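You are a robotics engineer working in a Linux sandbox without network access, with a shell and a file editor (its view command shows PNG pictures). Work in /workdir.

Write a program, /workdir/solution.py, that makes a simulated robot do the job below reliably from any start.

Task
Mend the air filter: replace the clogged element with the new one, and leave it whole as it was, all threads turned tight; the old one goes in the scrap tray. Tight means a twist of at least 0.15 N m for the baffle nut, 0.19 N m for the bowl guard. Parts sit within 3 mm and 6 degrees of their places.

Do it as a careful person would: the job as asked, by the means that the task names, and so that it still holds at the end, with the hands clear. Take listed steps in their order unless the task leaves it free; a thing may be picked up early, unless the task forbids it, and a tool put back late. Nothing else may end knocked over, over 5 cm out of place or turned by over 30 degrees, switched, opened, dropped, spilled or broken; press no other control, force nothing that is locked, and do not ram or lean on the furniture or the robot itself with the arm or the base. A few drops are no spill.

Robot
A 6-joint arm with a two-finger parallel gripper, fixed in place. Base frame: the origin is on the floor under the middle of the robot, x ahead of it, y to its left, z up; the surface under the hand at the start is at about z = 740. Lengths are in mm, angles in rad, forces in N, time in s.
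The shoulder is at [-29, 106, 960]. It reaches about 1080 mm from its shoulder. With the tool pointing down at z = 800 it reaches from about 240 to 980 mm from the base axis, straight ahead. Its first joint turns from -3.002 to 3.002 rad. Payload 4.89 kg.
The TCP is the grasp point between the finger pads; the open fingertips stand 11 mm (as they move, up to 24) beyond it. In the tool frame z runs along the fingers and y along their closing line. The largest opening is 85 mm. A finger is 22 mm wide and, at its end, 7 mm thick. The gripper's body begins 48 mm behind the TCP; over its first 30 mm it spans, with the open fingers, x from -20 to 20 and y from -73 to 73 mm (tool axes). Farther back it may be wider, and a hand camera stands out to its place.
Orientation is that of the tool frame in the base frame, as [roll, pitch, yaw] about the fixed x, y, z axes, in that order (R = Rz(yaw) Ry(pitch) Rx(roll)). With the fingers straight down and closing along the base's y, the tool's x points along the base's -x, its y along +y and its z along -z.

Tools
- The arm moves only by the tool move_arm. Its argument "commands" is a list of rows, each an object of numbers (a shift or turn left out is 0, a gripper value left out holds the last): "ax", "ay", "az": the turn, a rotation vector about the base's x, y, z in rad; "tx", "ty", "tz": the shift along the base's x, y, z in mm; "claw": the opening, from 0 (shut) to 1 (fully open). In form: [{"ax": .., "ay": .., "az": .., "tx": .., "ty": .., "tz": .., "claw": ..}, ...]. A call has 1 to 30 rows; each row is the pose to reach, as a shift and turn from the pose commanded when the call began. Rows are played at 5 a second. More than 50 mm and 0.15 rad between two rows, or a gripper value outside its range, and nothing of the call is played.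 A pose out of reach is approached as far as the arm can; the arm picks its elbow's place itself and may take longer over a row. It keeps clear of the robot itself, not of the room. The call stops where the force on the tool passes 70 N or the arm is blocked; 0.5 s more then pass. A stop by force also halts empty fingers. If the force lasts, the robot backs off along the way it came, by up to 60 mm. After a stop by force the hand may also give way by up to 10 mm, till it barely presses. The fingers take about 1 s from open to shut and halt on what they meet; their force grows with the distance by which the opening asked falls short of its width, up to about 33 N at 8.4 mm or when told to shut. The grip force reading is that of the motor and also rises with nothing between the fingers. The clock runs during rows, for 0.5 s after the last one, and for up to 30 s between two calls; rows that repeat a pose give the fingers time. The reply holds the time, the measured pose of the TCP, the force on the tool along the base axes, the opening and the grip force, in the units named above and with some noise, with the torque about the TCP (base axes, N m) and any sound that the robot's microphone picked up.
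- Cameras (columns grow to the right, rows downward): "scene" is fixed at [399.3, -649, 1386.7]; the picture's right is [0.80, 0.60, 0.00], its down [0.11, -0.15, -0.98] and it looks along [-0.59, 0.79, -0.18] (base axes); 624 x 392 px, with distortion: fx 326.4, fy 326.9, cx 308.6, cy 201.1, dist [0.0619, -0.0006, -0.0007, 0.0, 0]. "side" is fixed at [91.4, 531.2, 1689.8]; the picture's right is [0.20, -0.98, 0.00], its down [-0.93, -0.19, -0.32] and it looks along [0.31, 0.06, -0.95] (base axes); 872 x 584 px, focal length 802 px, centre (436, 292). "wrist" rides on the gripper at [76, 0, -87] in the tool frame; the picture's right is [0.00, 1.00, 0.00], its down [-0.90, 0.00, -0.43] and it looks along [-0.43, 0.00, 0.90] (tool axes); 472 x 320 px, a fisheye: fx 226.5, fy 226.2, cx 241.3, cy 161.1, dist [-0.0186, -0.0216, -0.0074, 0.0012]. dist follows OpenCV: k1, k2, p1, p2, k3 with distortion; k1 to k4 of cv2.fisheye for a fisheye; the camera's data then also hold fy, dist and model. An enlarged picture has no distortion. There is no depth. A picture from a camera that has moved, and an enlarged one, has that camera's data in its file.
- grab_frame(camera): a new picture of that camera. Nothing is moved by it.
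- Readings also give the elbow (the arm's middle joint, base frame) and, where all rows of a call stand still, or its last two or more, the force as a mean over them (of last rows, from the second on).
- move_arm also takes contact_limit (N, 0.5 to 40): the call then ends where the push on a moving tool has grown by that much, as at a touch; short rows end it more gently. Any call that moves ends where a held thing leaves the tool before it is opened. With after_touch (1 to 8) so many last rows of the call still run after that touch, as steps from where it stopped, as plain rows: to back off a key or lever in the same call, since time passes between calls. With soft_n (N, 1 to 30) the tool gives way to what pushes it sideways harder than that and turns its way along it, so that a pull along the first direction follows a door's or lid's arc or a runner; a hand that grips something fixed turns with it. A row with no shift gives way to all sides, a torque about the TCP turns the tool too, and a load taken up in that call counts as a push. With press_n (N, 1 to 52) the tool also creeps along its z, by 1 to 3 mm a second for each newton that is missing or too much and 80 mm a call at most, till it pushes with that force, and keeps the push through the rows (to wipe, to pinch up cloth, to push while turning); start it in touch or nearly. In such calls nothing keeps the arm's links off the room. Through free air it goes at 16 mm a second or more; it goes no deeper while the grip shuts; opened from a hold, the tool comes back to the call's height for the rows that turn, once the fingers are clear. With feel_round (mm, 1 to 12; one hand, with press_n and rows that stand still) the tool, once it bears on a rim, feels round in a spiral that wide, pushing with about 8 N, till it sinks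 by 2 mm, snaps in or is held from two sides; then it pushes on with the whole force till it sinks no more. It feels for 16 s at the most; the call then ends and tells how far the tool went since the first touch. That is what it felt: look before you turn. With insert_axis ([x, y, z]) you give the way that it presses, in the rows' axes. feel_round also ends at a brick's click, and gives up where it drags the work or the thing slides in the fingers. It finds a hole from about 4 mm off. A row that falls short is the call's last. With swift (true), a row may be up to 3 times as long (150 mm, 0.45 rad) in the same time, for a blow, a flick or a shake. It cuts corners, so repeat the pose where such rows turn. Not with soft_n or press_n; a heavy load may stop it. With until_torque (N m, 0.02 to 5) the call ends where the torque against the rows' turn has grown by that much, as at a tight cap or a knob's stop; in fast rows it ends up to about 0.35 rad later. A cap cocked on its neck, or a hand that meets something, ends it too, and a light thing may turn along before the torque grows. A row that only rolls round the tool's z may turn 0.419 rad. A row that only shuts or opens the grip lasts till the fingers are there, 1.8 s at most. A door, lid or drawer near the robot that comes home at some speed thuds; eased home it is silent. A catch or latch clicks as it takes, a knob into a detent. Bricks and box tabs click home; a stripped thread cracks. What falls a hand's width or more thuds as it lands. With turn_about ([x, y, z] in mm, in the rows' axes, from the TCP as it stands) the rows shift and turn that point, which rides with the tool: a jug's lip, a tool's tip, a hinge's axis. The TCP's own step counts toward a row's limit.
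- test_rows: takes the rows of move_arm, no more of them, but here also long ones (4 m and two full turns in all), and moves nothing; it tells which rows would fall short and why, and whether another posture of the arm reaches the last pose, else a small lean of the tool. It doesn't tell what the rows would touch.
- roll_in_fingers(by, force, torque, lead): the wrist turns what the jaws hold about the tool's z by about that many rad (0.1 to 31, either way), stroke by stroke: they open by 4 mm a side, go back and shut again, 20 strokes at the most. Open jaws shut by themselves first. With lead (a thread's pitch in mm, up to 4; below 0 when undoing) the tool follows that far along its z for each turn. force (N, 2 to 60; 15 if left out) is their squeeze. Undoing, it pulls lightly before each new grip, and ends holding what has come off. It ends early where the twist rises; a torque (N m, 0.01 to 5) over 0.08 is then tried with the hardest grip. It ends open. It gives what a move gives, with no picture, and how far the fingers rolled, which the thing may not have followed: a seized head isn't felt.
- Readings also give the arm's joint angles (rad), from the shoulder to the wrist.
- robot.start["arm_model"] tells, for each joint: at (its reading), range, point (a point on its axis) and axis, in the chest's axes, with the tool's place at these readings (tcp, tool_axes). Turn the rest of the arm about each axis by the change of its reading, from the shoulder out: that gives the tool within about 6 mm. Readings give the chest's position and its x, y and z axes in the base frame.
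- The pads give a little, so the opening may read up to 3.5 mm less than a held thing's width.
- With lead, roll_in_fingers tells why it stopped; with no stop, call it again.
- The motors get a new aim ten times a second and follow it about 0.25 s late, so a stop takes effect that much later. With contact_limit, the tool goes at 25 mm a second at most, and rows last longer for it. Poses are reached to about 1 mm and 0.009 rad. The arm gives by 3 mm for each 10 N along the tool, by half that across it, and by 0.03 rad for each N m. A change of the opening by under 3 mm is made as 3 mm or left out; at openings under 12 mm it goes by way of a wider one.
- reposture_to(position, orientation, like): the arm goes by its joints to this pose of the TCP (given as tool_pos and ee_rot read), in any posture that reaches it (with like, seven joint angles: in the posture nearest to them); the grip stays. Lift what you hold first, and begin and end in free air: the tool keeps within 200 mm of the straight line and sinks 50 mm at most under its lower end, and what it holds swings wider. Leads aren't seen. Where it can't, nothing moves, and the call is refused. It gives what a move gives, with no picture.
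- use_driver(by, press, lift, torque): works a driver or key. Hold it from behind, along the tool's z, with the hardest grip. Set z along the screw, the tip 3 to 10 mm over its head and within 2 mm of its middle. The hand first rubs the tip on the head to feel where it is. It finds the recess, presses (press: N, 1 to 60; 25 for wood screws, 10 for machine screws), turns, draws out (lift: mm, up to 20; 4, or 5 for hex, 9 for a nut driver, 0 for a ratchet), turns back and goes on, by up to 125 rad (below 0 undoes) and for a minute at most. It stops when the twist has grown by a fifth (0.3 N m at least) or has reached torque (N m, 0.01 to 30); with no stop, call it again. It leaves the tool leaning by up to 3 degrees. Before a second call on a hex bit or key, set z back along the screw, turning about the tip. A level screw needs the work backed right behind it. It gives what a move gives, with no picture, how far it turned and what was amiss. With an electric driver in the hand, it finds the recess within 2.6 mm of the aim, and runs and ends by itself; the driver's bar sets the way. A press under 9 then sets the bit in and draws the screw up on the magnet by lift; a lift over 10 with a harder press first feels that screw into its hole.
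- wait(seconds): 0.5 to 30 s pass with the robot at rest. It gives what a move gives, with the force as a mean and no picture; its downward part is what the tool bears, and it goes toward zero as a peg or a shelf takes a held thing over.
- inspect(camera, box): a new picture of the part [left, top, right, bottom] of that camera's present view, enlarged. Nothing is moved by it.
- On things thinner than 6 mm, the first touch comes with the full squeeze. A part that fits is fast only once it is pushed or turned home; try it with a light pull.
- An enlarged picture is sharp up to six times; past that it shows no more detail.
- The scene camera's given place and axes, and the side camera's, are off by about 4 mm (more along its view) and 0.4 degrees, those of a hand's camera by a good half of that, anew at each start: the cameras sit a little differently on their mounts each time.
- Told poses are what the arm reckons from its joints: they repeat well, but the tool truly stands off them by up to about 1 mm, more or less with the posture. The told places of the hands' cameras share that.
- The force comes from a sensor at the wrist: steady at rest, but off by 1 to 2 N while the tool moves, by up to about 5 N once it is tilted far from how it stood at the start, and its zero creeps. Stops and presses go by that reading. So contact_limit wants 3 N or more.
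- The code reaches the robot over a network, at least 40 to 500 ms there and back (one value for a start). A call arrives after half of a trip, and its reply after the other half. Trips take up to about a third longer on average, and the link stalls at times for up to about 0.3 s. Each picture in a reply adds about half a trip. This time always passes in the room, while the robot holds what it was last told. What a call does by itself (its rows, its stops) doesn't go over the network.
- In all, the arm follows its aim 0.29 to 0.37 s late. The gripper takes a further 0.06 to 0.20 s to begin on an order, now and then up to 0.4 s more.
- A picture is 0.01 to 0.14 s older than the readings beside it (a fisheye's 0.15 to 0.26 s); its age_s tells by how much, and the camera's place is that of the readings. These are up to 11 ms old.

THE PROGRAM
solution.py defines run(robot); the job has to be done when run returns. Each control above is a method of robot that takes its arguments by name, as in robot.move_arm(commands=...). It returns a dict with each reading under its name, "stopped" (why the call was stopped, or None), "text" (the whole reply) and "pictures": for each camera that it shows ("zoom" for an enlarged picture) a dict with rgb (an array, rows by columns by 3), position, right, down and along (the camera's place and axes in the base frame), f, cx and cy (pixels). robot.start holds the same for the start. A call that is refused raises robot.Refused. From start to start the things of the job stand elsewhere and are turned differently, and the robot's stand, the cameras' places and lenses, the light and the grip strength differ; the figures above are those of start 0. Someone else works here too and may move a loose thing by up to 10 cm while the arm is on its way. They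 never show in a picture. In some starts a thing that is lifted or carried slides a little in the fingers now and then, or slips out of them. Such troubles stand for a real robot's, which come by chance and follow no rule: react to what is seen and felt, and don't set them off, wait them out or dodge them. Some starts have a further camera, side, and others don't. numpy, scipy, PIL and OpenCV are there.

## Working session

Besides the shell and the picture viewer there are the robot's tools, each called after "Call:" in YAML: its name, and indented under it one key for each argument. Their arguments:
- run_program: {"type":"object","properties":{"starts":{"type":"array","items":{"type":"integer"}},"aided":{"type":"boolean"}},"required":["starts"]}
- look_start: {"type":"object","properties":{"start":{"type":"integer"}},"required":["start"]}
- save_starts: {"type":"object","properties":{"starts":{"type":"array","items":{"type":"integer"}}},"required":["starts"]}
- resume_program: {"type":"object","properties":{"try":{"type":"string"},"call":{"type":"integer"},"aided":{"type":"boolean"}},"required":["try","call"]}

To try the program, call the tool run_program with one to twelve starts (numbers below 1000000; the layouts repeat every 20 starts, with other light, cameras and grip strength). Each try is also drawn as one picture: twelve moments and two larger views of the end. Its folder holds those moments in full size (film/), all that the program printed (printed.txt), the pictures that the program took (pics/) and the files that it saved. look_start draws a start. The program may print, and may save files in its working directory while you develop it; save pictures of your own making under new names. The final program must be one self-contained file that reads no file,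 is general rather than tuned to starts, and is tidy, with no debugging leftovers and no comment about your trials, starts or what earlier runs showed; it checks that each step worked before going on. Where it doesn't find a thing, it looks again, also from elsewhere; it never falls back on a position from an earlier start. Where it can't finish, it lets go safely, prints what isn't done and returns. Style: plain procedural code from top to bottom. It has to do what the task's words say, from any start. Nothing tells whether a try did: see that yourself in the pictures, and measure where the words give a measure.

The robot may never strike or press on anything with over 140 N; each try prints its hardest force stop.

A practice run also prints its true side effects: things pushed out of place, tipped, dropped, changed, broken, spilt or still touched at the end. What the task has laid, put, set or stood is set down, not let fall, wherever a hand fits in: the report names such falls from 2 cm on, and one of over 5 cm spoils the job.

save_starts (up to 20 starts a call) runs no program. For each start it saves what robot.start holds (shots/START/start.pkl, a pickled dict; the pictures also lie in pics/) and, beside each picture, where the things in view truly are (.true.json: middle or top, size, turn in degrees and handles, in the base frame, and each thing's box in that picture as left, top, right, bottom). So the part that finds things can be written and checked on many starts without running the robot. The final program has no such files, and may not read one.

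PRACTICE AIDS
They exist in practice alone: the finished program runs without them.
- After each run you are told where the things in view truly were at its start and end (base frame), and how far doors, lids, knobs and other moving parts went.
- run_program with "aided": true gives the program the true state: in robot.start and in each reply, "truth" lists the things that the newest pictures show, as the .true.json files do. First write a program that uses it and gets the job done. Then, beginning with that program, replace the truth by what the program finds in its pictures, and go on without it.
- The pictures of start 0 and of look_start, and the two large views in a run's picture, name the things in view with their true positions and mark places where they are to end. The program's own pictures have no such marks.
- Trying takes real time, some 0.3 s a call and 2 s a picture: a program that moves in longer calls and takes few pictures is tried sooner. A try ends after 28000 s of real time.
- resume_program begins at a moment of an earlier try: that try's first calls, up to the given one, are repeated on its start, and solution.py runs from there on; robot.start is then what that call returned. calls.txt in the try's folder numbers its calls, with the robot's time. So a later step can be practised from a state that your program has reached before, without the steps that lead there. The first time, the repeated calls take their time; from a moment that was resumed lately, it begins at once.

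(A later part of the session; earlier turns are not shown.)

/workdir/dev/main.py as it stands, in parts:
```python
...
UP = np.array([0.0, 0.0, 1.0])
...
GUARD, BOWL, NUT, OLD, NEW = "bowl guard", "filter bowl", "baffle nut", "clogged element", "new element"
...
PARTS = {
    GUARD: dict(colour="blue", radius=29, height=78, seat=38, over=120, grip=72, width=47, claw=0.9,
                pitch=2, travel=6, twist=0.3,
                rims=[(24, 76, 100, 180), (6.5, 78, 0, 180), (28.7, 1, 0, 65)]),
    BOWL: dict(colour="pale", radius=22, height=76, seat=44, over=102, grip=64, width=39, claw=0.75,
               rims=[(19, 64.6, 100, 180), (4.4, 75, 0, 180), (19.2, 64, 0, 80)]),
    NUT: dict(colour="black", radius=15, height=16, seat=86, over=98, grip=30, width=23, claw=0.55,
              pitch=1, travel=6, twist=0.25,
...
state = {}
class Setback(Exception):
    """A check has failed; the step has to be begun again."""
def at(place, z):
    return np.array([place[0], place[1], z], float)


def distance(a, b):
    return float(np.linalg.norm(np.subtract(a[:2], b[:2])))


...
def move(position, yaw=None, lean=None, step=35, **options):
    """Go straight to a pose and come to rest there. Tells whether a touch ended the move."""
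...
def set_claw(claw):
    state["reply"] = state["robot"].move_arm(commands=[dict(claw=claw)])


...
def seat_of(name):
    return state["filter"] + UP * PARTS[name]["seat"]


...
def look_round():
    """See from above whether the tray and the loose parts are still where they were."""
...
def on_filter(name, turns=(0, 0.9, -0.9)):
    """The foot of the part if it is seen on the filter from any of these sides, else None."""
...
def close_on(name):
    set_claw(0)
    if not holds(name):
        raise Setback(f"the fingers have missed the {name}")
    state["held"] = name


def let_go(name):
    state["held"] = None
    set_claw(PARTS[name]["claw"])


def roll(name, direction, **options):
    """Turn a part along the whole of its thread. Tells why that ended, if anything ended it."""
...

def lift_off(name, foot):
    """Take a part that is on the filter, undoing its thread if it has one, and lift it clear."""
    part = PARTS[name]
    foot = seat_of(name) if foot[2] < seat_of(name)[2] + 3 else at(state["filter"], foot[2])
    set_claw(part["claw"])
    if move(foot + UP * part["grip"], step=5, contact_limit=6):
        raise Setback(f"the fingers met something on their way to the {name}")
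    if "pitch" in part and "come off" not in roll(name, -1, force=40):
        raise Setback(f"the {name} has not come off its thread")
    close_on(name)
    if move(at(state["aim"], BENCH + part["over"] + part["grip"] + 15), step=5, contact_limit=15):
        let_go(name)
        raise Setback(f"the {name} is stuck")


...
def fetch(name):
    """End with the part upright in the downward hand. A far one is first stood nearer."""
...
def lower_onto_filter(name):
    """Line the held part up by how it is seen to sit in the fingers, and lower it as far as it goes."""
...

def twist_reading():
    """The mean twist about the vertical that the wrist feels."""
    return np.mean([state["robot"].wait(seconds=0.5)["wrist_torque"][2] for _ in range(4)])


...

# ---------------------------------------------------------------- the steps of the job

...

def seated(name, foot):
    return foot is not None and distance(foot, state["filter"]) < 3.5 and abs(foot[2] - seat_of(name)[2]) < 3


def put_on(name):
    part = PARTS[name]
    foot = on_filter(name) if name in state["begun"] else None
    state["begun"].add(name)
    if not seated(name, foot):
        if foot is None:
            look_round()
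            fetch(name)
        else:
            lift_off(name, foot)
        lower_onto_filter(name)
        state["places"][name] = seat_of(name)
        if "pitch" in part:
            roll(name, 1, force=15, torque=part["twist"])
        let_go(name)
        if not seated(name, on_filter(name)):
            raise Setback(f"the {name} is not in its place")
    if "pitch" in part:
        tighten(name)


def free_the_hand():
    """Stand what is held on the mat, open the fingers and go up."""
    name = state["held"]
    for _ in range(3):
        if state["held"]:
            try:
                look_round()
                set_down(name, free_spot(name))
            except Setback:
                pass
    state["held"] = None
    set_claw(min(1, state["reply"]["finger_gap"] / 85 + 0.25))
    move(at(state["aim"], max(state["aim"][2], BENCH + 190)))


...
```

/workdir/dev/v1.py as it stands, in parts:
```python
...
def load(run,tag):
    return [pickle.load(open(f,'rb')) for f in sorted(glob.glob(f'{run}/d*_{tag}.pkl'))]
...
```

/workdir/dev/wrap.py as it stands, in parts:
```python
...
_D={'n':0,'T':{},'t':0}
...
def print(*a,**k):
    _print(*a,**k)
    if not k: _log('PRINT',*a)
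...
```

```bash
cd /workdir; awk '{print substr($0,1,235)}' runs/013_start100/log.txt | grep -v "move<travel" | sed -n '1,175p' | sed 's/\[[-0-9.]*, [-0-9.]*, [-0-9.]*\] F/F/' 
```

```text
   1.4 #1 move move<find_filter<run {'n': 3, 'miss': [-0.1, -0.1, 0.1]} [381.5, 299.9, 1080.1] F [-0.2, -0.2, -0.3] Tz -0.03 gap 85.3  
   5.0 #2 move move<find_filter<run {'n': 14, 'miss': [-0.2, 0.1, -0.6]} [292.5, 574.8, 1079.4] F [-0.2, -0.1, 0.1] Tz 0.0 gap 85.3  
   5.0    WIDE001 find_filter<run<run
   5.0    SEE002 measure<find_filter<run bowl guard OK [355.5 682.  778. ] d [-1.5  1.   0. ] m [0.75 0.79 0.82] err [-1.5  2.   0. ]
   8.2 #5 move move<find_filter<run {'n': 6, 'miss': [-0.1, -0.1, 0.0]} [355.4, 681.9, 1030.0] F [0.0, -0.1, 0.1] Tz 0.0 gap 85.3  
   9.8 #6 move move<calibrate<find_filter {'n': 4, 'miss': [-0.0, 0.0, 0.4]} [355.5, 682.0, 961.4] F [-0.4, -0.1, 0.5] Tz 0.02 gap 85.3  
   9.8    SEE003 calibrate<find_filter<run bowl guard OK [355.3 681.9 779.3] d [-0.3 -0.1  1.3] m [0.77 0.84 0.8 ] err [-1.7  1.9  1.3]
  15.9 #8 move move<calibrate<find_filter {'n': 24, 'miss': [0.3, 0.2, 0.2]} [355.6, 682.1, 916.2] F [0.2, -0.1, 0.1] Tz 0.03 gap 85.3  
  15.9    SEE004 calibrate<find_filter<run bowl guard OK [356.2 678.8 779.4] d [ 1.  -3.2  1.4] m [0.76 0.83 0.73] err [-0.8 -1.2  1.4]
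  21.9 #10 move move<calibrate<find_filter {'n': 24, 'miss': [0.1, 0.2, 0.3]} [355.4, 682.1, 916.3] F [0.1, 0.0, 0.3] Tz 0.01 gap 85.3  
  21.9    SEE005 calibrate<find_filter<run bowl guard OK [354.8 681.9 778.9] d [-0.4 -0.   0.9] m [0.76 0.82 0.81] err [-2.2  1.9  0.9]
  27.9 #12 move move<calibrate<find_filter {'n': 24, 'miss': [-0.2, 0.2, 0.3]} [355.1, 682.1, 916.3] F [-0.1, 0.1, 0.1] Tz 0.01 gap 85.3  
  27.9    SEE006 calibrate<find_filter<run bowl guard OK [358.1 681.2 779.4] d [ 2.8 -0.8  1.4] m [0.84 0.81 0.79] err [1.1 1.2 1.4]
  34.0 #14 move move<calibrate<find_filter {'n': 24, 'miss': [-0.1, 0.1, -0.5]} [355.2, 682.0, 875.5] F [0.0, 0.1, 0.2] Tz 0.0 gap 85.3  
  34.0    SEE007 calibrate<find_filter<run bowl guard OK [354.5 682.4 778.7] d [-0.7  0.4  0.7] m [0.79 0.79 0.82] err [-2.5  2.4  0.7]
  36.6 #16 move move<survey<run {'n': 7, 'miss': [-0.1, -0.2, 0.1]} [355.1, 681.8, 1040.1] F [-0.2, 0.4, -0.8] Tz 0.0 gap 85.3  
  38.2 #17 move move<survey<run {'n': 4, 'miss': [-0.1, -0.2, -0.1]} [332.2, 625.4, 1039.9] F [0.1, 0.5, -0.1] Tz 0.01 gap 85.3  
  38.2    WIDE008 survey<run<run
  38.2    SEE009 measure<spot_part<survey new element OK [505.2 686.4 740. ] d [-1.8 -0.6  0. ] m [0.91 0.9  0.81] err [-0.8  1.4  0. ]
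  42.9 #20 move move<survey<run {'n': 14, 'miss': [0.1, 0.4, -0.4]} [352.4, 671.9, 1029.6] F [-0.3, -0.3, -0.1] Tz 0.01 gap 85.3  
  42.9    WIDE010 survey<run<run
  49.2 #22 move move<survey<run {'n': 26, 'miss': [-0.2, 0.5, -0.2]} [352.1, 672.0, 1029.8] F [-0.1, -0.3, -0.1] Tz 0.01 gap 85.3  
  49.2    WIDE011 survey<run<run
  53.1 #24 move move<survey<run {'n': 14, 'miss': [-0.2, -0.6, 0.1]} [276.2, 496.7, 1040.1] F [0.0, 0.4, -0.6] Tz -0.02 gap 85.3  
  53.1    WIDE012 survey<run<run
  53.1    MAP filter [356.3 680.6 740. ] fix [-2.545e+00 -7.530e-01  7.230e-01  2.000e-03  4.000e-03  3.000e-03] tray [370. 546.] new [505. 686. 740.]
  55.8    WIDE013 look_round<take_off<run
  58.6    SEE014 measure<on_filter<take_off bowl guard OK [356.4 680.7 778.4] d [ 0.1  0.  -3.6] m [0.76 0.82 0.82] err [-0.6  0.7  0.4]
  60.1 #30 move set_claw<lift_off<take_off {'n': 1, 'claw': 0.9} [356.2, 680.6, 916.4] F [-0.5, -0.1, -0.1] Tz 0.01 gap 77.3  
  64.2 #31 move move<lift_off<take_off {'contact_limit': 6, 'n': 16, 'miss': [-0.4, 0.2, 0.1]} [355.9, 680.8, 850.1] F [0.0, 0.0, 0.0] Tz 0.03 gap 77.3  
 129.1      TRUTH moved bowl guard [357.0, 680.0, 821.0] tilt 0
 129.1 #32 roll roll<lift_off<take_off {'by': -30, 'lead': -2, 'force': 40} [356.4, 680.1, 855.1] F [-0.1, -0.3, -0.5] Tz 0.0 gap 70.3 {'fingers rolled': -11.886} 
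 180.0      TRUTH moved bowl guard [357.0, 680.0, 828.0] tilt 1
 180.0 #33 roll roll<lift_off<take_off {'by': -30, 'lead': -2, 'force': 40} [357.3, 680.0, 863.4] F [0.0, 0.0, -0.4] Tz 0.0 gap 47.2 {'fingers rolled': -9.425} STOP it has come off its thread and is still held
 181.0 #34 move set_claw<close_on<lift_off {'n': 1, 'claw': 0} [357.3, 680.0, 863.3] F [0.1, -0.1, -0.4] Tz 0.02 gap 47.2  
 185.6 #35 move move<lift_off<take_off {'contact_limit': 15, 'n': 19, 'miss': [-0.4, -0.1, 0.0]} [356.9, 679.9, 947.0] F [0.1, -0.4, -0.9] Tz 0.02 gap 47.2  
 196.2 #38 move move<set_down<take_off {'contact_limit': 5, 'n': 9, 'miss': [-0.1, -0.5, -0.2]} [254.9, 662.5, 825.8] F [-0.1, -0.1, 0.0] Tz 0.03 gap 47.2  
 198.7 #39 move move<set_down<take_off {'contact_limit': 4, 'n': 14, 'miss': [0.2, -0.4, 12.2]} [255.2, 662.6, 814.2] F [0.0, -0.5, 0.6] Tz 0.0 gap 47.2  STOP stopped in row 8: the force on the tool changed by as 
 200.1 #40 move set_claw<let_go<set_down {'n': 1, 'claw': 0.9} [255.2, 662.6, 814.3] F [-0.1, -0.4, 0.5] Tz 0.01 gap 76.4  
 201.7 #41 move move<set_down<take_off {'n': 4, 'miss': [-0.2, 0.2, 0.0]} [255.0, 662.8, 867.0] F [-0.1, -0.1, -0.5] Tz 0.01 gap 76.4  
 201.7    SEE015 measure<take_off<run bowl guard OK [255.7 663.2 740. ] d [0.7 0.2 0. ] m [0.76 0.81 0.73] err [-0.3  0.2  0. ]
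 204.5    WIDE016 look_round<take_off<run
 207.5    SEE017 measure<on_filter<take_off filter bowl OK [356.7 680.4 782.5] d [ 0.4 -0.3 -5.5] m [0.61 0.69 0.6 ] err [-0.3  0.4 -1.5]
 209.3 #47 move set_claw<lift_off<take_off {'n': 1, 'claw': 0.75} [356.3, 681.3, 919.6] F [-0.1, -0.4, 0.5] Tz 0.02 gap 64.5  
 213.6 #48 move move<lift_off<take_off {'contact_limit': 6, 'n': 17, 'miss': [0.1, 0.2, 0.2]} [356.4, 680.8, 848.2] F [0.3, -0.2, 0.6] Tz 0.02 gap 64.5  
 215.3 #49 move set_claw<close_on<lift_off {'n': 1, 'claw': 0} [356.5, 680.8, 848.3] F [0.3, -0.3, 0.8] Tz 0.02 gap 39.3  
 219.5 #50 move move<lift_off<take_off {'contact_limit': 15, 'n': 17, 'miss': [0.4, 0.1, 0.3]} [356.7, 680.8, 921.3] F [0.0, -0.3, -0.6] Tz 0.01 gap 39.3  
 226.0 #53 move move<set_down<take_off {'contact_limit': 5, 'n': 9, 'miss': [-0.1, -0.1, -0.4]} [263.9, 761.9, 817.6] F [-0.3, -0.3, 0.5] Tz 0.01 gap 39.3  
 228.6 #54 move move<set_down<take_off {'contact_limit': 4, 'n': 14, 'miss': [0.0, 0.1, 10.2]} [264.0, 762.1, 804.2] F [-0.1, 0.1, 0.5] Tz 0.0 gap 39.3  STOP stopped in row 10: the force on the tool changed by as m
 230.3 #55 move set_claw<let_go<set_down {'n': 1, 'claw': 0.75} [264.0, 762.1, 804.2] F [0.0, -0.2, 0.5] Tz 0.02 gap 64.0  
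 231.9 #56 move move<set_down<take_off {'n': 4, 'miss': [-0.2, 0.0, -0.6]} [263.8, 762.1, 858.4] F [-0.2, -0.4, -0.3] Tz -0.01 gap 64.0  
 231.9    SEE018 measure<take_off<run filter bowl OK [263.6 761.4 740. ] d [-0.4 -0.6  0. ] m [0.48 0.73 0.71] err [-0.4  0.4  0. ]
 236.3    WIDE019 look_round<take_off<run
 239.9    SEE020 measure<on_filter<take_off baffle nut OK [356.4 680.6 826.1] d [ 0.1 -0.  -3.9] m [0.86 0.78 0.77] err [-0.6  0.6  0.1]
 241.7 #63 move set_claw<lift_off<take_off {'n': 1, 'claw': 0.55} [356.4, 680.9, 901.5] F [0.0, -0.3, 0.5] Tz 0.0 gap 47.2  
 244.9 #64 move move<lift_off<take_off {'contact_limit': 6, 'n': 12, 'miss': [-0.0, 0.3, 0.6]} [356.3, 680.9, 856.6] F [-0.2, -0.2, 0.3] Tz 0.0 gap 47.2  
 313.9 #65 roll roll<lift_off<take_off {'by': -30, 'lead': -1, 'force': 40} [356.5, 680.3, 859.1] F [0.2, 0.0, 0.3] Tz 0.0 gap 34.4 {'fingers rolled': -15.01} 
 377.1 #66 roll roll<lift_off<take_off {'by': -30, 'lead': -1, 'force': 40} [357.1, 680.3, 862.3] F [-0.2, 0.1, -0.1] Tz 0.0 gap 34.4 {'fingers rolled': -12.566} 
 438.3      TRUTH moved baffle nut [356.0, 680.0, 845.0] tilt 1
 438.3 #67 roll roll<lift_off<take_off {'by': -30, 'lead': -1, 'force': 40} [356.2, 680.0, 869.3] F [0.0, 0.1, -0.9] Tz 0.0 gap 22.1 {'fingers rolled': -12.566} STOP it has come off its thread and is still held
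 439.3 #68 move set_claw<close_on<lift_off {'n': 1, 'claw': 0} [356.1, 680.0, 869.2] F [0.2, 0.1, -0.7] Tz 0.0 gap 22.1  
 441.1 #69 move move<lift_off<take_off {'contact_limit': 15, 'n': 5, 'miss': [-0.2, -0.1, 0.3]} [356.0, 679.9, 883.3] F [0.0, -0.2, -0.8] Tz 0.01 gap 22.1  
 451.4 #72 move move<set_down<take_off {'contact_limit': 5, 'n': 9, 'miss': [-0.3, 0.1, 0.3]} [242.7, 564.1, 784.3] F [0.4, -0.1, 0.0] Tz 0.02 gap 22.1  
 453.8 #73 move move<set_down<take_off {'contact_limit': 4, 'n': 15, 'miss': [0.1, -0.1, 12.6]} [243.1, 563.9, 772.6] F [0.5, -0.1, 0.6] Tz 0.01 gap 22.1  STOP stopped in row 9: the force on the tool changed by 
 455.2 #74 move set_claw<let_go<set_down {'n': 1, 'claw': 0.55} [243.1, 563.9, 772.6] F [0.5, -0.1, 0.2] Tz 0.01 gap 46.4  
 456.8 #75 move move<set_down<take_off {'n': 4, 'miss': [0.0, 0.0, -0.2]} [243.1, 563.9, 824.8] F [0.2, 0.3, -0.8] Tz 0.0 gap 46.4  
 456.8    SEE021 measure<take_off<run baffle nut OK [242.8 564.2 740. ] d [-0.2  0.2  0. ] m [0.85 0.88 0.86] err [-0.2  0.2  0. ]
 461.1    SEE022 measure<on_filter<scrap_old_element clogged element OK [356.4 680.8 792.3] d [ 0.1  0.1 -3.7] m [0.77 0.64 0.86] err [-0.6  0.8  0.3]
 462.5 #80 move set_claw<lift_off<scrap_old_element {'n': 1, 'claw': 0.55} [356.6, 680.8, 885.9] F [0.2, -0.1, -0.6] Tz 0.03 gap 46.4  
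 466.1 #81 move move<lift_off<scrap_old_element {'contact_limit': 6, 'n': 14, 'miss': [0.1, 0.2, -0.4]} [356.4, 680.8, 825.6] F [0.0, -0.2, 0.2] Tz 0.01 gap 46.4  
 467.7 #82 move set_claw<close_on<lift_off {'n': 1, 'claw': 0} [356.4, 680.8, 825.7] F [0.1, -0.3, 0.1] Tz 0.01 gap 23.1  
 471.5 #83 move move<lift_off<scrap_old_element {'contact_limit': 15, 'n': 15, 'miss': [-0.0, 0.5, 0.2]} [356.3, 681.2, 887.2] F [-0.1, 0.2, -0.9] Tz 0.01 gap 23.1  
 473.9    WIDE023 scrap_old_element<run<run
 473.9 #86 test None every row is in reach
 479.0 #88 move move<set_down<scrap_old_element {'contact_limit': 5, 'n': 9, 'miss': [-0.0, 0.2, 0.1]} [367.5, 540.2, 792.1] F [-0.1, 0.1, 0.1] Tz 0.02 gap 23.1  
 481.7 #89 move move<set_down<scrap_old_element {'contact_limit': 4, 'n': 15, 'miss': [0.1, 0.2, 9.8]} [367.6, 540.2, 777.8] F [0.1, -0.1, 0.3] Tz 0.01 gap 23.1  STOP stopped in row 10: the force on the tool change
 483.1 #90 move set_claw<let_go<set_down {'n': 1, 'claw': 0.55} [367.6, 540.2, 777.8] F [0.2, -0.4, 0.3] Tz 0.0 gap 47.2  
 484.7 #91 move move<set_down<scrap_old_element {'n': 4, 'miss': [0.0, -0.2, 0.2]} [367.6, 540.0, 833.2] F [0.2, 0.0, -0.8] Tz 0.02 gap 47.2  
 487.4    WIDE024 old_element_in_tray<scrap_old_element<run
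 489.2    WIDE025 look_round<put_on<run
 489.2 #96 test None every row is in reach
 491.9 #97 move set_claw<pick_up<fetch {'n': 1, 'claw': 0.55} [332.6, 625.3, 1039.7] F [0.4, -0.1, -0.6] Tz 0.0 gap 47.2  
 496.3    SEE026 measure<pick_up<fetch new element OK [505.9 686.5 740. ] d [0.7 0.1 0. ] m [0.91 0.88 0.82] err [-0.1  1.5  0. ]
 498.1 #101 move move<pick_up<fetch {'n': 3, 'miss': [0.1, -0.0, 0.1]} [506.0, 686.5, 814.1] F [0.2, 0.1, -0.2] Tz 0.02 gap 47.2  
 501.2 #102 move move<pick_up<fetch {'contact_limit': 5, 'n': 11, 'miss': [-0.7, 0.1, 0.2]} [505.2, 686.6, 774.2] F [0.3, -0.1, 0.2] Tz 0.03 gap 47.2  
 501.2    SEE027 measure<pick_up<fetch new element OK [505.7 686.4 740. ] d [-0.2 -0.2  0. ] m [0.84 0.86 0.84] err [-0.3  1.4  0. ]
 503.2 #104 move set_claw<close_on<pick_up {'n': 1, 'claw': 0} [505.2, 686.6, 774.3] F [0.2, -0.1, 0.5] Tz 0.02 gap 23.9  
 507.4    SEE028 measure<lower_onto_filter<put_on new element OK [355.8 681.  853.5] d [-0.8  0.1  0.4] m [0.47 0.83 0.76] err [-0.2  1.   0.5]
 509.2 #108 move move<lower_onto_filter<put_on {'n': 3, 'miss': [-0.2, -0.5, 0.0]} [356.9, 680.0, 874.6] F [0.4, 0.3, 0.0] Tz 0.01 gap 23.9  
 512.8 #109 move move<lower_onto_filter<put_on {'contact_limit': 6, 'n': 14, 'miss': [-0.3, -0.3, -0.1]} [356.8, 680.2, 830.5] F [0.3, 0.4, 0.2] Tz 0.02 gap 23.9  
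 514.8 #110 move move<lower_onto_filter<put_on {'contact_limit': 5, 'n': 9, 'miss': [0.2, 0.2, 5.7]} [357.3, 680.7, 826.3] F [0.3, -0.4, 0.4] Tz 0.0 gap 23.9  STOP stopped in row 7: the force on the tool changed by 
 516.2 #111 move set_claw<let_go<put_on {'n': 1, 'claw': 0.55} [357.3, 680.7, 826.2] F [0.1, -0.3, -0.2] Tz 0.01 gap 46.8  
 519.2    SEE029 measure<on_filter<put_on new element OK [357.  680.6 792.7] d [ 0.7 -0.1 -3.3] m [0.9  0.62 0.87] err [-0.   0.6  0.7]
 521.8    WIDE030 look_round<put_on<run
 521.8 #117 test None every row is in reach
 524.1 #118 move set_claw<pick_up<fetch {'n': 1, 'claw': 0.55} [332.1, 625.4, 1040.0] F [0.4, 0.4, -0.5] Tz 0.01 gap 46.8  
 528.1    SEE031 measure<pick_up<fetch baffle nut OK [242.9 564.3 740. ] d [-0.1  0.3  0. ] m [0.85 0.88 0.85] err [-0.1  0.3  0. ]
 530.0 #122 move move<pick_up<fetch {'n': 3, 'miss': [-0.1, -0.1, 0.0]} [242.8, 564.2, 810.0] F [-0.2, 0.1, 0.4] Tz 0.02 gap 46.8  
 533.0 #123 move move<pick_up<fetch {'contact_limit': 5, 'n': 11, 'miss': [0.1, -0.1, -0.3]} [243.0, 564.2, 769.7] F [0.3, 0.1, 0.1] Tz 0.02 gap 46.8  
 533.0    SEE032 measure<pick_up<fetch baffle nut OK [242.9 564.1 740. ] d [ 0.  -0.2  0. ] m [0.83 0.89 0.85] err [-0.1  0.1  0. ]
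 535.2 #125 move set_claw<close_on<pick_up {'n': 1, 'claw': 0} [243.0, 564.2, 769.8] F [0.0, 0.1, 0.2] Tz 0.04 gap 22.1  
 539.6    SEE033 measure<lower_onto_filter<put_on baffle nut OK [355.9 681.5 852.1] d [-0.3  0.8 -1.1] m [0.77 0.71 0.85] err [-0.1  1.5 -1.9]
 541.4 #129 move move<lower_onto_filter<put_on {'n': 3, 'miss': [-0.0, -0.4, -0.4]} [356.6, 679.5, 871.7] F [0.1, 0.0, 0.2] Tz 0.03 gap 22.1  
 542.8 #130 move move<lower_onto_filter<put_on {'contact_limit': 6, 'n': 3, 'miss': [-0.0, -0.4, -0.3]} [356.6, 679.5, 867.8] F [-0.1, 0.3, 0.3] Tz 0.03 gap 22.1  
 544.8 #131 move move<lower_onto_filter<put_on {'contact_limit': 5, 'n': 9, 'miss': [-0.1, 0.3, 3.9]} [356.5, 680.2, 862.0] F [0.2, 0.3, 0.6] Tz 0.01 gap 22.1  STOP stopped in row 6: the force on the tool changed b
 609.1 #132 roll roll<put_on<run {'by': 30, 'lead': 1, 'force': 15, 'torque': 0.25} [356.2, 680.1, 859.6] F [0.0, 0.4, 0.3] Tz 0.0 gap 34.4 {'fingers rolled': 18.5} 
 670.4 #133 roll roll<put_on<run {'by': 30, 'lead': 1, 'force': 15, 'torque': 0.25} [356.3, 679.9, 857.5] F [0.3, -0.1, -0.3] Tz 0.0 gap 34.4 {'fingers rolled': 15.708} 
 704.0 #134 roll roll<put_on<run {'by': 30, 'lead': 1, 'force': 15, 'torque': 0.25} [356.4, 680.8, 857.0] F [0.5, -0.2, -0.1] Tz 0.02 gap 34.4 {'fingers rolled': 3.543} STOP the twist at the wrist rose to the t
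 705.4 #135 move set_claw<let_go<put_on {'n': 1, 'claw': 0.55} [356.4, 680.8, 857.0] F [0.6, -0.5, 0.0] Tz 0.01 gap 46.4  
 708.7    SEE034 measure<on_filter<put_on baffle nut OK [356.4 680.6 825.5] d [ 0.1 -0.  -4.5] m [0.86 0.77 0.91] err [-0.6  0.6 -0.5]
 710.2 #139 move set_claw<tighten<put_on {'n': 1, 'claw': 0.55} [356.2, 680.5, 901.2] F [0.7, -0.3, -0.7] Tz 0.01 gap 46.4  
 713.4 #140 move move<tighten<put_on {'contact_limit': 6, 'n': 12, 'miss': [-0.0, 0.1, 0.6]} [356.3, 680.7, 856.6] F [0.3, -0.5, 0.2] Tz 0.04 gap 46.4  
 714.6 #141 wait twist_reading<tighten<put_on {'seconds': 0.5} [356.3, 680.7, 856.6] F [0.4, -0.6, 0.2] Tz 0.03 gap 46.4  
 715.8 #142 wait twist_reading<tighten<put_on {'seconds': 0.5} [356.3, 680.7, 856.6] F [0.3, -0.5, 0.2] Tz 0.02 gap 46.4  
 717.0 #143 wait twist_reading<tighten<put_on {'seconds': 0.5} [356.3, 680.7, 856.6] F [0.3, -0.6, 0.3] Tz 0.04 gap 46.4  
 718.2 #144 wait twist_reading<tighten<put_on {'seconds': 0.5} [356.3, 680.7, 856.6] F [0.5, -0.5, 0.3] Tz 0.04 gap 46.4  
 719.8 #145 move set_claw<close_on<tighten {'n': 1, 'claw': 0} [356.6, 680.6, 856.6] F [2.9, -1.3, 0.1] Tz -0.01 gap 23.9  
 721.2 #146 move move<tighten<put_on {'n': 3, 'miss': [0.3, -0.1, 0.4]} [356.6, 680.6, 856.6] F [0.9, -0.4, 0.2] Tz 0.12 gap 23.9  
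 722.6 #147 move move<tighten<put_on {'n': 3, 'miss': [0.2, -0.0, 0.3]} [356.6, 680.6, 856.6] F [0.9, -0.7, 0.2] Tz 0.1 gap 23.9  
 724.0 #148 move move<tighten<put_on {'n': 3, 'miss': [0.1, -0.0, 0.2]} [356.6, 680.6, 856.6] F [0.3, 0.1, 0.3] Tz 0.13 gap 23.5  
 725.4 #149 move move<tighten<put_on {'n': 3, 'miss': [0.1, -0.0, 0.1]} [356.6, 680.6, 856.6] F [0.2, -0.2, 0.2] Tz 0.08 gap 23.5  
 726.8 #150 move move<tighten<put_on {'n': 3, 'miss': [0.2, -0.0, 0.1]} [356.7, 680.6, 856.6] F [0.4, -0.2, 0.2] Tz 0.07 gap 23.5  
 728.3 #151 move move<tighten<put_on {'n': 3, 'miss': [0.1, -0.0, 0.1]} [356.7, 680.6, 856.6] F [0.2, -0.4, 0.2] Tz 0.06 gap 23.5  
 729.7 #152 move move<tighten<put_on {'n': 3, 'miss': [0.1, -0.0, 0.0]} [356.7, 680.6, 856.6] F [1.1, -1.1, 0.4] Tz 0.1 gap 23.5  
 731.1 #153 move move<tighten<put_on {'n': 3, 'miss': [0.1, -0.0, -0.1]} [356.7, 680.6, 856.5] F [-0.3, 0.0, 0.1] Tz 0.08 gap 23.5  
 732.6 #154 move move<tighten<put_on {'n': 3, 'miss': [0.0, -0.0, -0.0]} [356.7, 680.6, 856.5] F [0.2, -0.7, 0.3] Tz 0.02 gap 23.5  
 734.1 #155 move move<tighten<put_on {'n': 3, 'miss': [0.0, -0.0, -0.0]} [356.7, 680.6, 856.5] F [0.1, 0.0, 0.1] Tz 0.03 gap 23.1  
 735.5 #156 move move<tighten<put_on {'n': 3, 'miss': [-0.1, -0.1, -0.0]} [356.6, 680.5, 856.5] F [0.0, -0.7, 0.4] Tz -0.03 gap 23.1  
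 736.9 #157 move move<tighten<put_on {'n': 3, 'miss': [0.0, 0.0, -0.0]} [356.7, 680.6, 856.5] F [0.7, -0.2, 0.1] Tz -0.01 gap 23.1  
 738.3 #158 move move<tighten<put_on {'n': 3, 'miss': [0.0, -0.1, -0.0]} [356.7, 680.5, 856.5] F [0.3, -0.3, 0.3] Tz -0.02 gap 23.1  
 739.7 #159 move move<tighten<put_on {'n': 3, 'miss': [0.0, 0.0, -0.0]} [356.7, 680.6, 856.5] F [0.6, -0.3, -0.1] Tz 0.01 gap 22.9  
 741.1 #160 move move<tighten<put_on {'n': 3, 'miss': [0.0, 0.0, -0.0]} [356.7, 680.6, 856.5] F [-0.6, -0.4, 0.1] Tz -0.01 gap 22.9  
 742.5 #161 move move<tighten<put_on {'n': 3, 'miss': [0.0, 0.0, -0.1]} [356.7, 680.6, 856.4] F [1.1, -0.8, -0.1] Tz -0.06 gap 22.9  
 743.9 #162 move move<tighten<put_on {'n': 3, 'miss': [0.0, 0.0, -0.1]} [356.7, 680.6, 856.4] F [-0.1, -0.2, 0.1] Tz -0.1 gap 22.9  
 745.3 #163 move move<tighten<put_on {'n': 3, 'miss': [0.0, 0.0, 0.0]} [356.7, 680.6, 856.5] F [0.5, 0.0, -0.1] Tz -0.05 gap 22.5  
 746.8 #164 move move<tighten<put_on {'n': 3, 'miss': [0.0, 0.0, -0.1]} [356.7, 680.6, 856.4] F [0.9, -0.2, 0.0] Tz 0.01 gap 22.5  
 748.2 #165 move move<tighten<put_on {'n': 3, 'miss': [0.1, 0.0, -0.0]} [356.8, 680.6, 856.4] F [-0.2, -0.4, 0.0] Tz 0.12 gap 22.5  
 749.5 #166 move move<tighten<put_on {'n': 3, 'miss': [0.1, 0.0, -0.0]} [356.8, 680.6, 856.4] F [0.2, 0.0, 0.0] Tz 0.15 gap 22.1  
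 751.0 #167 move move<tighten<put_on {'n': 3, 'miss': [0.1, 0.0, -0.0]} [356.8, 680.6, 856.4] F [0.3, -0.8, 0.3] Tz 0.16 gap 22.1  
 752.4 #168 move move<tighten<put_on {'n': 3, 'miss': [0.0, 0.0, -0.0]} [356.8, 680.6, 856.4] F [0.7, -0.3, 0.2] Tz 0.19 gap 22.5  
 753.8 #169 move move<tighten<put_on {'n': 3, 'miss': [0.0, 0.0, -0.0]} [356.8, 680.6, 856.4] F [0.4, -0.7, 0.2] Tz 0.18 gap 22.5  
 755.2 #170 move move<tighten<put_on {'n': 3, 'miss': [0.0, 0.0, -0.0]} [356.8, 680.6, 856.4] F [0.9, 0.6, -0.3] Tz 0.3 gap 22.5  
 756.4 #171 wait twist_reading<tighten<put_on {'seconds': 0.5} [356.8, 680.6, 856.4] F [1.0, -0.3, -0.1] Tz 0.14 gap 22.5  
 757.7 #172 wait twist_reading<tighten<put_on {'seconds': 0.5} [356.8, 680.6, 856.4] F [0.2, -1.0, 0.6] Tz 0.12 gap 22.5  
 758.9 #173 wait twist_reading<tighten<put_on {'seconds': 0.5} [356.8, 680.6, 856.4] F [0.4, -0.9, 0.5] Tz 0.13 gap 22.5  
 760.1 #174 wait twist_reading<tighten<put_on {'seconds': 0.5} [356.8, 680.6, 856.4] F [0.4, -0.3, -0.1] Tz 0.11 gap 22.5  
 761.5 #175 move move<tighten<put_on {'n': 3, 'miss': [0.0, 0.0, -0.0]} [356.8, 680.6, 856.4] F [0.2, -1.0, 0.0] Tz 0.29 gap 22.5  
 762.7 #176 wait twist_reading<tighten<put_on {'seconds': 0.5} [356.8, 680.6, 856.4] F [0.1, 0.5, -0.2] Tz 0.23 gap 22.5  
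 763.9 #177 wait twist_reading<tighten<put_on {'seconds': 0.5} [356.8, 680.6, 856.4] F [0.0, -1.2, 0.4] Tz 0.11 gap 22.5  
 765.0 #178 wait twist_reading<tighten<put_on {'seconds': 0.5} [356.8, 680.6, 856.4] F [0.1, -1.2, 0.6] Tz 0.12 gap 22.5  
 766.2 #179 wait twist_reading<tighten<put_on {'seconds': 0.5} [356.8, 680.6, 856.4] F [0.0, -1.7, 1.0] Tz 0.09 gap 22.5  
 767.7 #180 move move<tighten<put_on {'n': 3, 'miss': [0.0, 0.0, -0.0]} [356.8, 680.6, 856.4] F [0.9, -0.5, -0.1] Tz 0.3 gap 22.5  
 768.9 #181 wait twist_reading<tighten<put_on {'seconds': 0.5} [356.8, 680.6, 856.4] F [0.8, 0.1, -0.2] Tz 0.19 gap 22.5  
 770.1 #182 wait twist_reading<tighten<put_on {'seconds': 0.5} [356.8, 680.6, 856.4] F [0.5, -0.8, 0.3] Tz 0.13 gap 22.5  
 771.3 #183 wait twist_reading<tighten<put_on {'seconds': 0.5} [356.8, 680.6, 856.4] F [1.0, 0.5, -0.1] Tz 0.14 gap 22.5  
 772.5 #184 wait twist_reading<tighten<put_on {'seconds': 0.5} [356.8, 680.6, 856.4] F [1.1, 0.0, -0.2] Tz 0.13 gap 22.5  
 773.9 #185 move move<tighten<put_on {'n': 3, 'miss': [0.0, 0.0, -0.0]} [356.8, 680.6, 856.4] F [0.9, 0.0, -0.3] Tz 0.35 gap 22.5  
 775.1 #186 wait twist_reading<tighten<put_on {'seconds': 0.5} [356.8, 680.6, 856.4] F [1.1, -1.0, 0.2] Tz 0.17 gap 22.5  
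 776.3 #187 wait twist_reading<tighten<put_on {'seconds': 0.5} [356.8, 680.6, 856.4] F [1.2, 0.2, -0.4] Tz 0.15 gap 22.5  
 777.5 #188 wait twist_reading<tighten<put_on {'seconds': 0.5} [356.8, 680.6, 856.4] F [1.0, -1.1, 0.4] Tz 0.12 gap 22.5  
 778.7 #189 wait twist_reading<tighten<put_on {'seconds': 0.5} [356.8, 680.6, 856.4] F [1.3, -0.5, -0.1] Tz 0.15 gap 22.5  
 780.1 #190 move move<tighten<put_on {'n': 3, 'miss': [0.0, 0.0, -0.0]} [356.8, 680.6, 856.4] F [0.9, 0.0, -0.1] Tz 0.34 gap 22.5  
 781.3 #191 wait twist_reading<tighten<put_on {'seconds': 0.5} [356.8, 680.6, 856.4] F [1.2, -0.1, 0.0] Tz 0.18 gap 22.5  
 782.5 #192 wait twist_reading<tighten<put_on {'seconds': 0.5} [356.8, 680.6, 856.4] F [1.4, 0.2, 0.0] Tz 0.13 gap 22.5  
 783.7 #193 wait twist_reading<tighten<put_on {'seconds': 0.5} [356.8, 680.6, 856.4] F [0.5, -0.5, 0.5] Tz 0.15 gap 22.5  
 784.9 #194 wait twist_reading<tighten<put_on {'seconds': 0.5} [356.8, 680.6, 856.4] F [1.0, -0.1, -0.1] Tz 0.15 gap 22.5  
 786.3 #195 move move<tighten<put_on {'n': 3, 'miss': [0.0, 0.0, -0.0]} [356.8, 680.6, 856.4] F [0.9, -0.9, 0.3] Tz 0.29 gap 22.5  
 787.5 #196 wait twist_reading<tighten<put_on {'seconds': 0.5} [356.8, 680.6, 856.4] F [0.8, -0.3, -0.1] Tz 0.26 gap 22.5  
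 788.7 #197 wait twist_reading<tighten<put_on {'seconds': 0.5} [356.8, 680.6, 856.4] F [0.2, -1.4, 0.7] Tz 0.15 gap 22.5  
 789.9 #198 wait twist_reading<tighten<put_on {'seconds': 0.5} [356.8, 680.6, 856.4] F [0.9, -0.2, 0.0] Tz 0.17 gap 22.5  
 791.0 #199 wait twist_reading<tighten<put_on {'seconds': 0.5} [356.8, 680.6, 856.4] F [0.7, -0.5, -0.2] Tz 0.19 gap 22.5  
 792.5 #200 move move<tighten<put_on {'n': 3, 'miss': [0.0, -0.1, -0.0]} [356.8, 680.5, 856.4] F [0.7, -0.3, -0.1] Tz 0.34 gap 22.5  
 793.7 #201 wait twist_reading<tighten<put_on {'seconds': 0.5} [356.8, 680.5, 856.4] F [1.0, -0.3, -0.2] Tz 0.21 gap 22.5  
 794.9 #202 wait twist_reading<tighten<put_on {'seconds': 0.5} [356.8, 680.6, 856.4] F [0.6, -1.3, 0.6] Tz 0.15 gap 22.5  
 796.1 #203 wait twist_reading<tighten<put_on {'seconds': 0.5} [356.8, 680.6, 856.4] F [0.4, -1.0, 0.2] Tz 0.17 gap 22.5  
```

```bash
cd /workdir; python3 - <<'EOF'
import pickle,glob
for run in ('013_start100','013_start108'):
    print(run)
    for f in sorted(glob.glob(f'runs/{run}/s*.pkl')):
        d=pickle.load(open(f,'rb'))
        if d['name']=='baffle nut' and d['truth']: print('  ',f[-8:],d['where'],d['truth']['centre'],d['truth']['yaw'])
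for run in sorted(glob.glob('runs/009*')):
    print(run,[(t,pickle.load(open(glob.glob(f'{run}/d*{t}.pkl')[0],'rb'))['truth'][n]['yaw']) for t,n in (('nut_on','baffle nut'),('nut_grip','baffle nut'),('nut_carry','baffle nut'),('nut_back','baffle nut'),('03_cal','bowl guard'),('guard_back','bowl guard'))])
EOF
for r in 100 108; do grep -E "move<tighten|close_on<tighten" runs/013_start$r/log.txt | sed -E 's/.*(close_on).*/\n/; s/.*Tz ([-0-9.]+) gap ([0-9.]+).*/\1/' | tr '\n' ' ' | sed 's/   */\n/g'; echo; done; grep -c crack runs/013*/log.txt
```

```text
013_start100
   s020.pkl measure<on_filter<take_off [357.0, 680.0, 834.0] -90.0
   s021.pkl measure<take_off<run [243.0, 564.0, 748.0] -86.0
   s031.pkl measure<pick_up<fetch [243.0, 564.0, 748.0] -86.0
   s032.pkl measure<pick_up<fetch [243.0, 564.0, 748.0] -86.0
   s033.pkl measure<lower_onto_filter<put_on [356.0, 680.0, 862.0] -91.0
   s034.pkl measure<on_filter<put_on [357.0, 680.0, 834.0] -110.0
   s035.pkl measure<on_filter<put_on [357.0, 680.0, 834.0] -122.0
   s036.pkl measure<on_filter<put_on [357.0, 680.0, 834.0] -123.0
   s037.pkl measure<on_filter<put_on [357.0, 680.0, 834.0] -124.0
   s038.pkl measure<on_filter<put_on [357.0, 680.0, 834.0] -125.0
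013_start108
   s020.pkl measure<on_filter<take_off [407.0, 730.0, 834.0] -90.0
   s021.pkl measure<take_off<run [480.0, 558.0, 748.0] -104.0
   s033.pkl measure<pick_up<fetch [480.0, 558.0, 748.0] -104.0
   s034.pkl measure<pick_up<fetch [480.0, 558.0, 748.0] -104.0
   s035.pkl measure<lower_onto_filter<put_on [407.0, 731.0, 861.0] -93.0
   s036.pkl measure<on_filter<put_on [407.0, 730.0, 834.0] -109.0
   s037.pkl measure<on_filter<put_on [407.0, 730.0, 834.0] -123.0
   s038.pkl measure<on_filter<put_on [407.0, 730.0, 834.0] -125.0
   s039.pkl measure<on_filter<put_on [407.0, 730.0, 834.0] -127.0
   s040.pkl measure<on_filter<put_on [407.0, 730.0, 834.0] -128.0
runs/009_start0 [('nut_on', -90.0), ('nut_grip', -75.0), ('nut_carry', -75.0), ('nut_back', -112.0), ('03_cal', -90.0), ('guard_back', -86.0)]
runs/009_start10 [('nut_on', -90.0), ('nut_grip', -76.0), ('nut_carry', -76.0), ('nut_back', -114.0), ('03_cal', -90.0), ('guard_back', -81.0)]
runs/009_start13 [('nut_on', -90.0), ('nut_grip', -74.0), ('nut_carry', -73.0), ('nut_back', -112.0), ('03_cal', -90.0), ('guard_back', -85.0)]
runs/009_start3 [('nut_on', -180.0), ('nut_grip', -178.0), ('nut_carry', -178.0), ('nut_back', 145.0), ('03_cal', 180.0), ('guard_back', -177.0)]
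0.04
0.12 0.1 0.13 0.08 0.07 0.06 0.1 0.08 0.02 0.03 -0.03 -0.01 -0.02 0.01 -0.01 -0.06 -0.1 -0.05 0.01 0.12 0.15 0.16 0.19 0.18 0.3 0.29 0.3 0.35 0.34 0.29 0.34 0.36 0.35 0.37 0.4 0.34 0.38 0.4 0.37 0.37 0.01
0.24 0.28 0.17 0.19 0.24 0.19 0.21 0.12 0.16 0.2 0.1 0.11 0.06 0.18 0.09 0.12 0.14 0.1 0.12 0.09 0.08 0.12 0.04 0.06 0.0 -0.02 0.0 0.02 -0.07 0.01 -0.11 -0.12 -0.11 0.02 0.06 0.12 0.13 0.23 0.27 0.29 0.01
0.26 0.21 0.26 0.15 0.26 0.24 0.25 0.2 0.25 0.18 0.16 0.2 0.13 0.18 0.15 0.18 0.07 0.16 0.03 0.11 0.06 0.11 0.09 0.05 0.05 0.02 0.04 0.07 0.01 0.0 -0.08 -0.04 -0.12 -0.04 -0.11 -0.03 0.03 0.11 0.17 0.23 0.03
0.27 0.25 0.28 0.19 0.27 0.3 0.22 0.24 0.21 0.21 0.18 0.15 0.12 0.15 0.17 0.17 0.14 0.16 0.08 0.15 0.14 0.01 0.14 0.06 0.03 0.04 0.04 -0.03 0.03 -0.01 -0.09 -0.06 -0.08 -0.09 -0.08 -0.05 -0.12 0.04 0.16 0.13 0.04
0.27 0.23 0.34 0.31 0.23 0.2 0.23 0.28 0.21 0.21 0.16 0.2 0.26 0.14 0.21 0.13 0.1 0.1 0.13 0.12 0.13 0.09 0.12 0.13 0.1 0.1 0.13 0.03 0.02 0.07 0.04 0.04 -0.07 -0.06 -0.06 -0.1 -0.13 -0.04 0.02 0.14 
0.01
0.04 0.11 0.08 0.02 -0.01 0.11 0.05 0.03 0.02 0.08 0.02 0.06 -0.03 -0.01 -0.07 0.04 0.02 0.1 0.21 0.18 0.25 0.15 0.29 0.19 0.25 0.26 0.27 0.29 0.31 0.36 0.27 0.25 0.29 0.35 0.28 0.31 0.31 0.33 0.33 0.3 0.0
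0.27 0.25 0.18 0.25 0.17 0.15 0.12 0.09 0.11 0.17 0.21 0.19 0.16 0.13 0.16 0.05 0.14 0.05 0.12 0.03 0.08 0.04 0.04 0.06 -0.01 0.04 0.07 -0.09 0.01 -0.1 -0.11 -0.06 0.05 0.04 0.11 0.18 0.21 0.19 0.31 0.3 0.02
0.28 0.28 0.15 0.18 0.29 0.2 0.25 0.13 0.19 0.15 0.13 0.09 0.18 0.11 0.14 0.14 0.12 0.09 0.17 0.12 0.1 0.11 0.09 0.04 0.04 0.05 0.03 0.09 0.08 0.03 0.05 0.0 0.02 -0.01 -0.04 -0.08 0.06 0.12 0.05 0.18 0.02
0.22 0.22 0.29 0.17 0.31 0.22 0.26 0.24 0.17 0.22 0.14 0.24 0.2 0.13 0.2 0.19 0.13 0.19 0.17 0.07 0.12 0.14 0.09 0.11 0.16 -0.02 -0.05 0.05 0.12 0.06 0.06 0.02 -0.08 -0.02 -0.01 0.0 -0.05 0.06 0.12 0.17 0.01
0.26 0.26 0.29 0.24 0.25 0.24 0.19 0.27 0.19 0.25 0.2 0.18 0.1 0.13 0.15 0.22 0.16 0.13 0.17 0.13 0.15 0.15 0.17 0.08 0.14 0.15 0.09 0.09 -0.03 0.05 0.13 0.04 0.03 0.06 0.05 0.06 -0.07 -0.08 -0.01 0.02 
runs/013_start100/log.txt:0
runs/013_start108/log.txt:0
```

```bash
cd /workdir; python3 - <<'EOF'
s=open('dev/main.py').read()
a=s.index("def twist_reading"); b=s.index("# ---------------------------------------------------------------- the steps")
s=s[:a]+s[b:]
s=s.replace('''def lift_off(name, foot):
    """Take a part that is on the filter, undoing its thread if it has one, and lift it clear."""
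    part = PARTS[name]
    foot = seat_of(name) if foot[2] < seat_of(name)[2] + 3 else at(state["filter"], foot[2])
    set_claw(part["claw"])
    if move(foot + UP * part["grip"], step=5, contact_limit=6):
        raise Setback(f"the fingers met something on their way to the {name}")
''','''def seated(name, foot):
    slack = 2 if "pitch" in PARTS[name] else 3.5
    return foot is not None and distance(foot, state["filter"]) < 3.5 and abs(foot[2] - seat_of(name)[2]) < slack


def reach_down(name, foot):
    """Lower the open fingers round a part that is on the filter."""
    foot = seat_of(name) if seated(name, foot) else foot
    set_claw(PARTS[name]["claw"])
    if move(foot + UP * PARTS[name]["grip"], step=5, contact_limit=6):
        raise Setback(f"the fingers met something on their way to the {name}")


def lift_off(name, foot):
    """Take a part that is on the filter, undoing its thread if it has one, and lift it clear."""
    part = PARTS[name]
    reach_down(name, foot)
''')
a=s.index("def seated(name, foot):\n    return foot"); b=s.index("def free_the_hand")
s=s[:a]+'''def put_on(name):
    part = PARTS[name]
    foot = on_filter(name) if name in state["begun"] else None
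    state["begun"].add(name)
    if foot is None:
        look_round()
        fetch(name)
        lower_onto_filter(name)
    elif seated(name, foot):
        reach_down(name, foot)
    else:
        lift_off(name, foot)
        lower_onto_filter(name)
    state["places"][name] = seat_of(name)
    if "pitch" in part and "rose to the torque" not in roll(name, 1, force=15, torque=part["twist"]):
        raise Setback(f"the {name} has not come tight")
    let_go(name)
    if not seated(name, on_filter(name)):
        raise Setback(f"the {name} is not in its place")


'''+s[b:]
s=s.replace("grip=30, width=23","grip=29.5, width=23")
open('dev/main.py','w').write(s)
EOF
cat > dev/probe.py <<'EOF'
_put_on=put_on
def put_on(name):
    _put_on(name)
    if 'pitch' in PARTS[name]:
        rb=state['robot']; rb.grab_frame(camera='wrist'); y0=_D['T'][name]['yaw']
        reach_down(name,seat_of(name)); rest=np.mean([rb.wait(seconds=.5)['wrist_torque'][2] for _ in range(3)]); close_on(name); T=[];Y=[]
        for k in range(60):
            move(state['aim'],state['yaw']-.015); T.append(round(state['reply']['wrist_torque'][2]-rest,2))
            if len(T)>2 and min(T[-2:])>{NUT:.17,GUARD:.21}[name]: break
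        let_go(name); on_filter(name); print('PROBE',name,'yaw',y0,'->',_D['T'][name]['yaw'],'twist',[float(t) for t in T[-4:]],len(T))
EOF
cat dev/main.py dev/wrap.py dev/probe.py > solution.py
```

```text
(no output)
```

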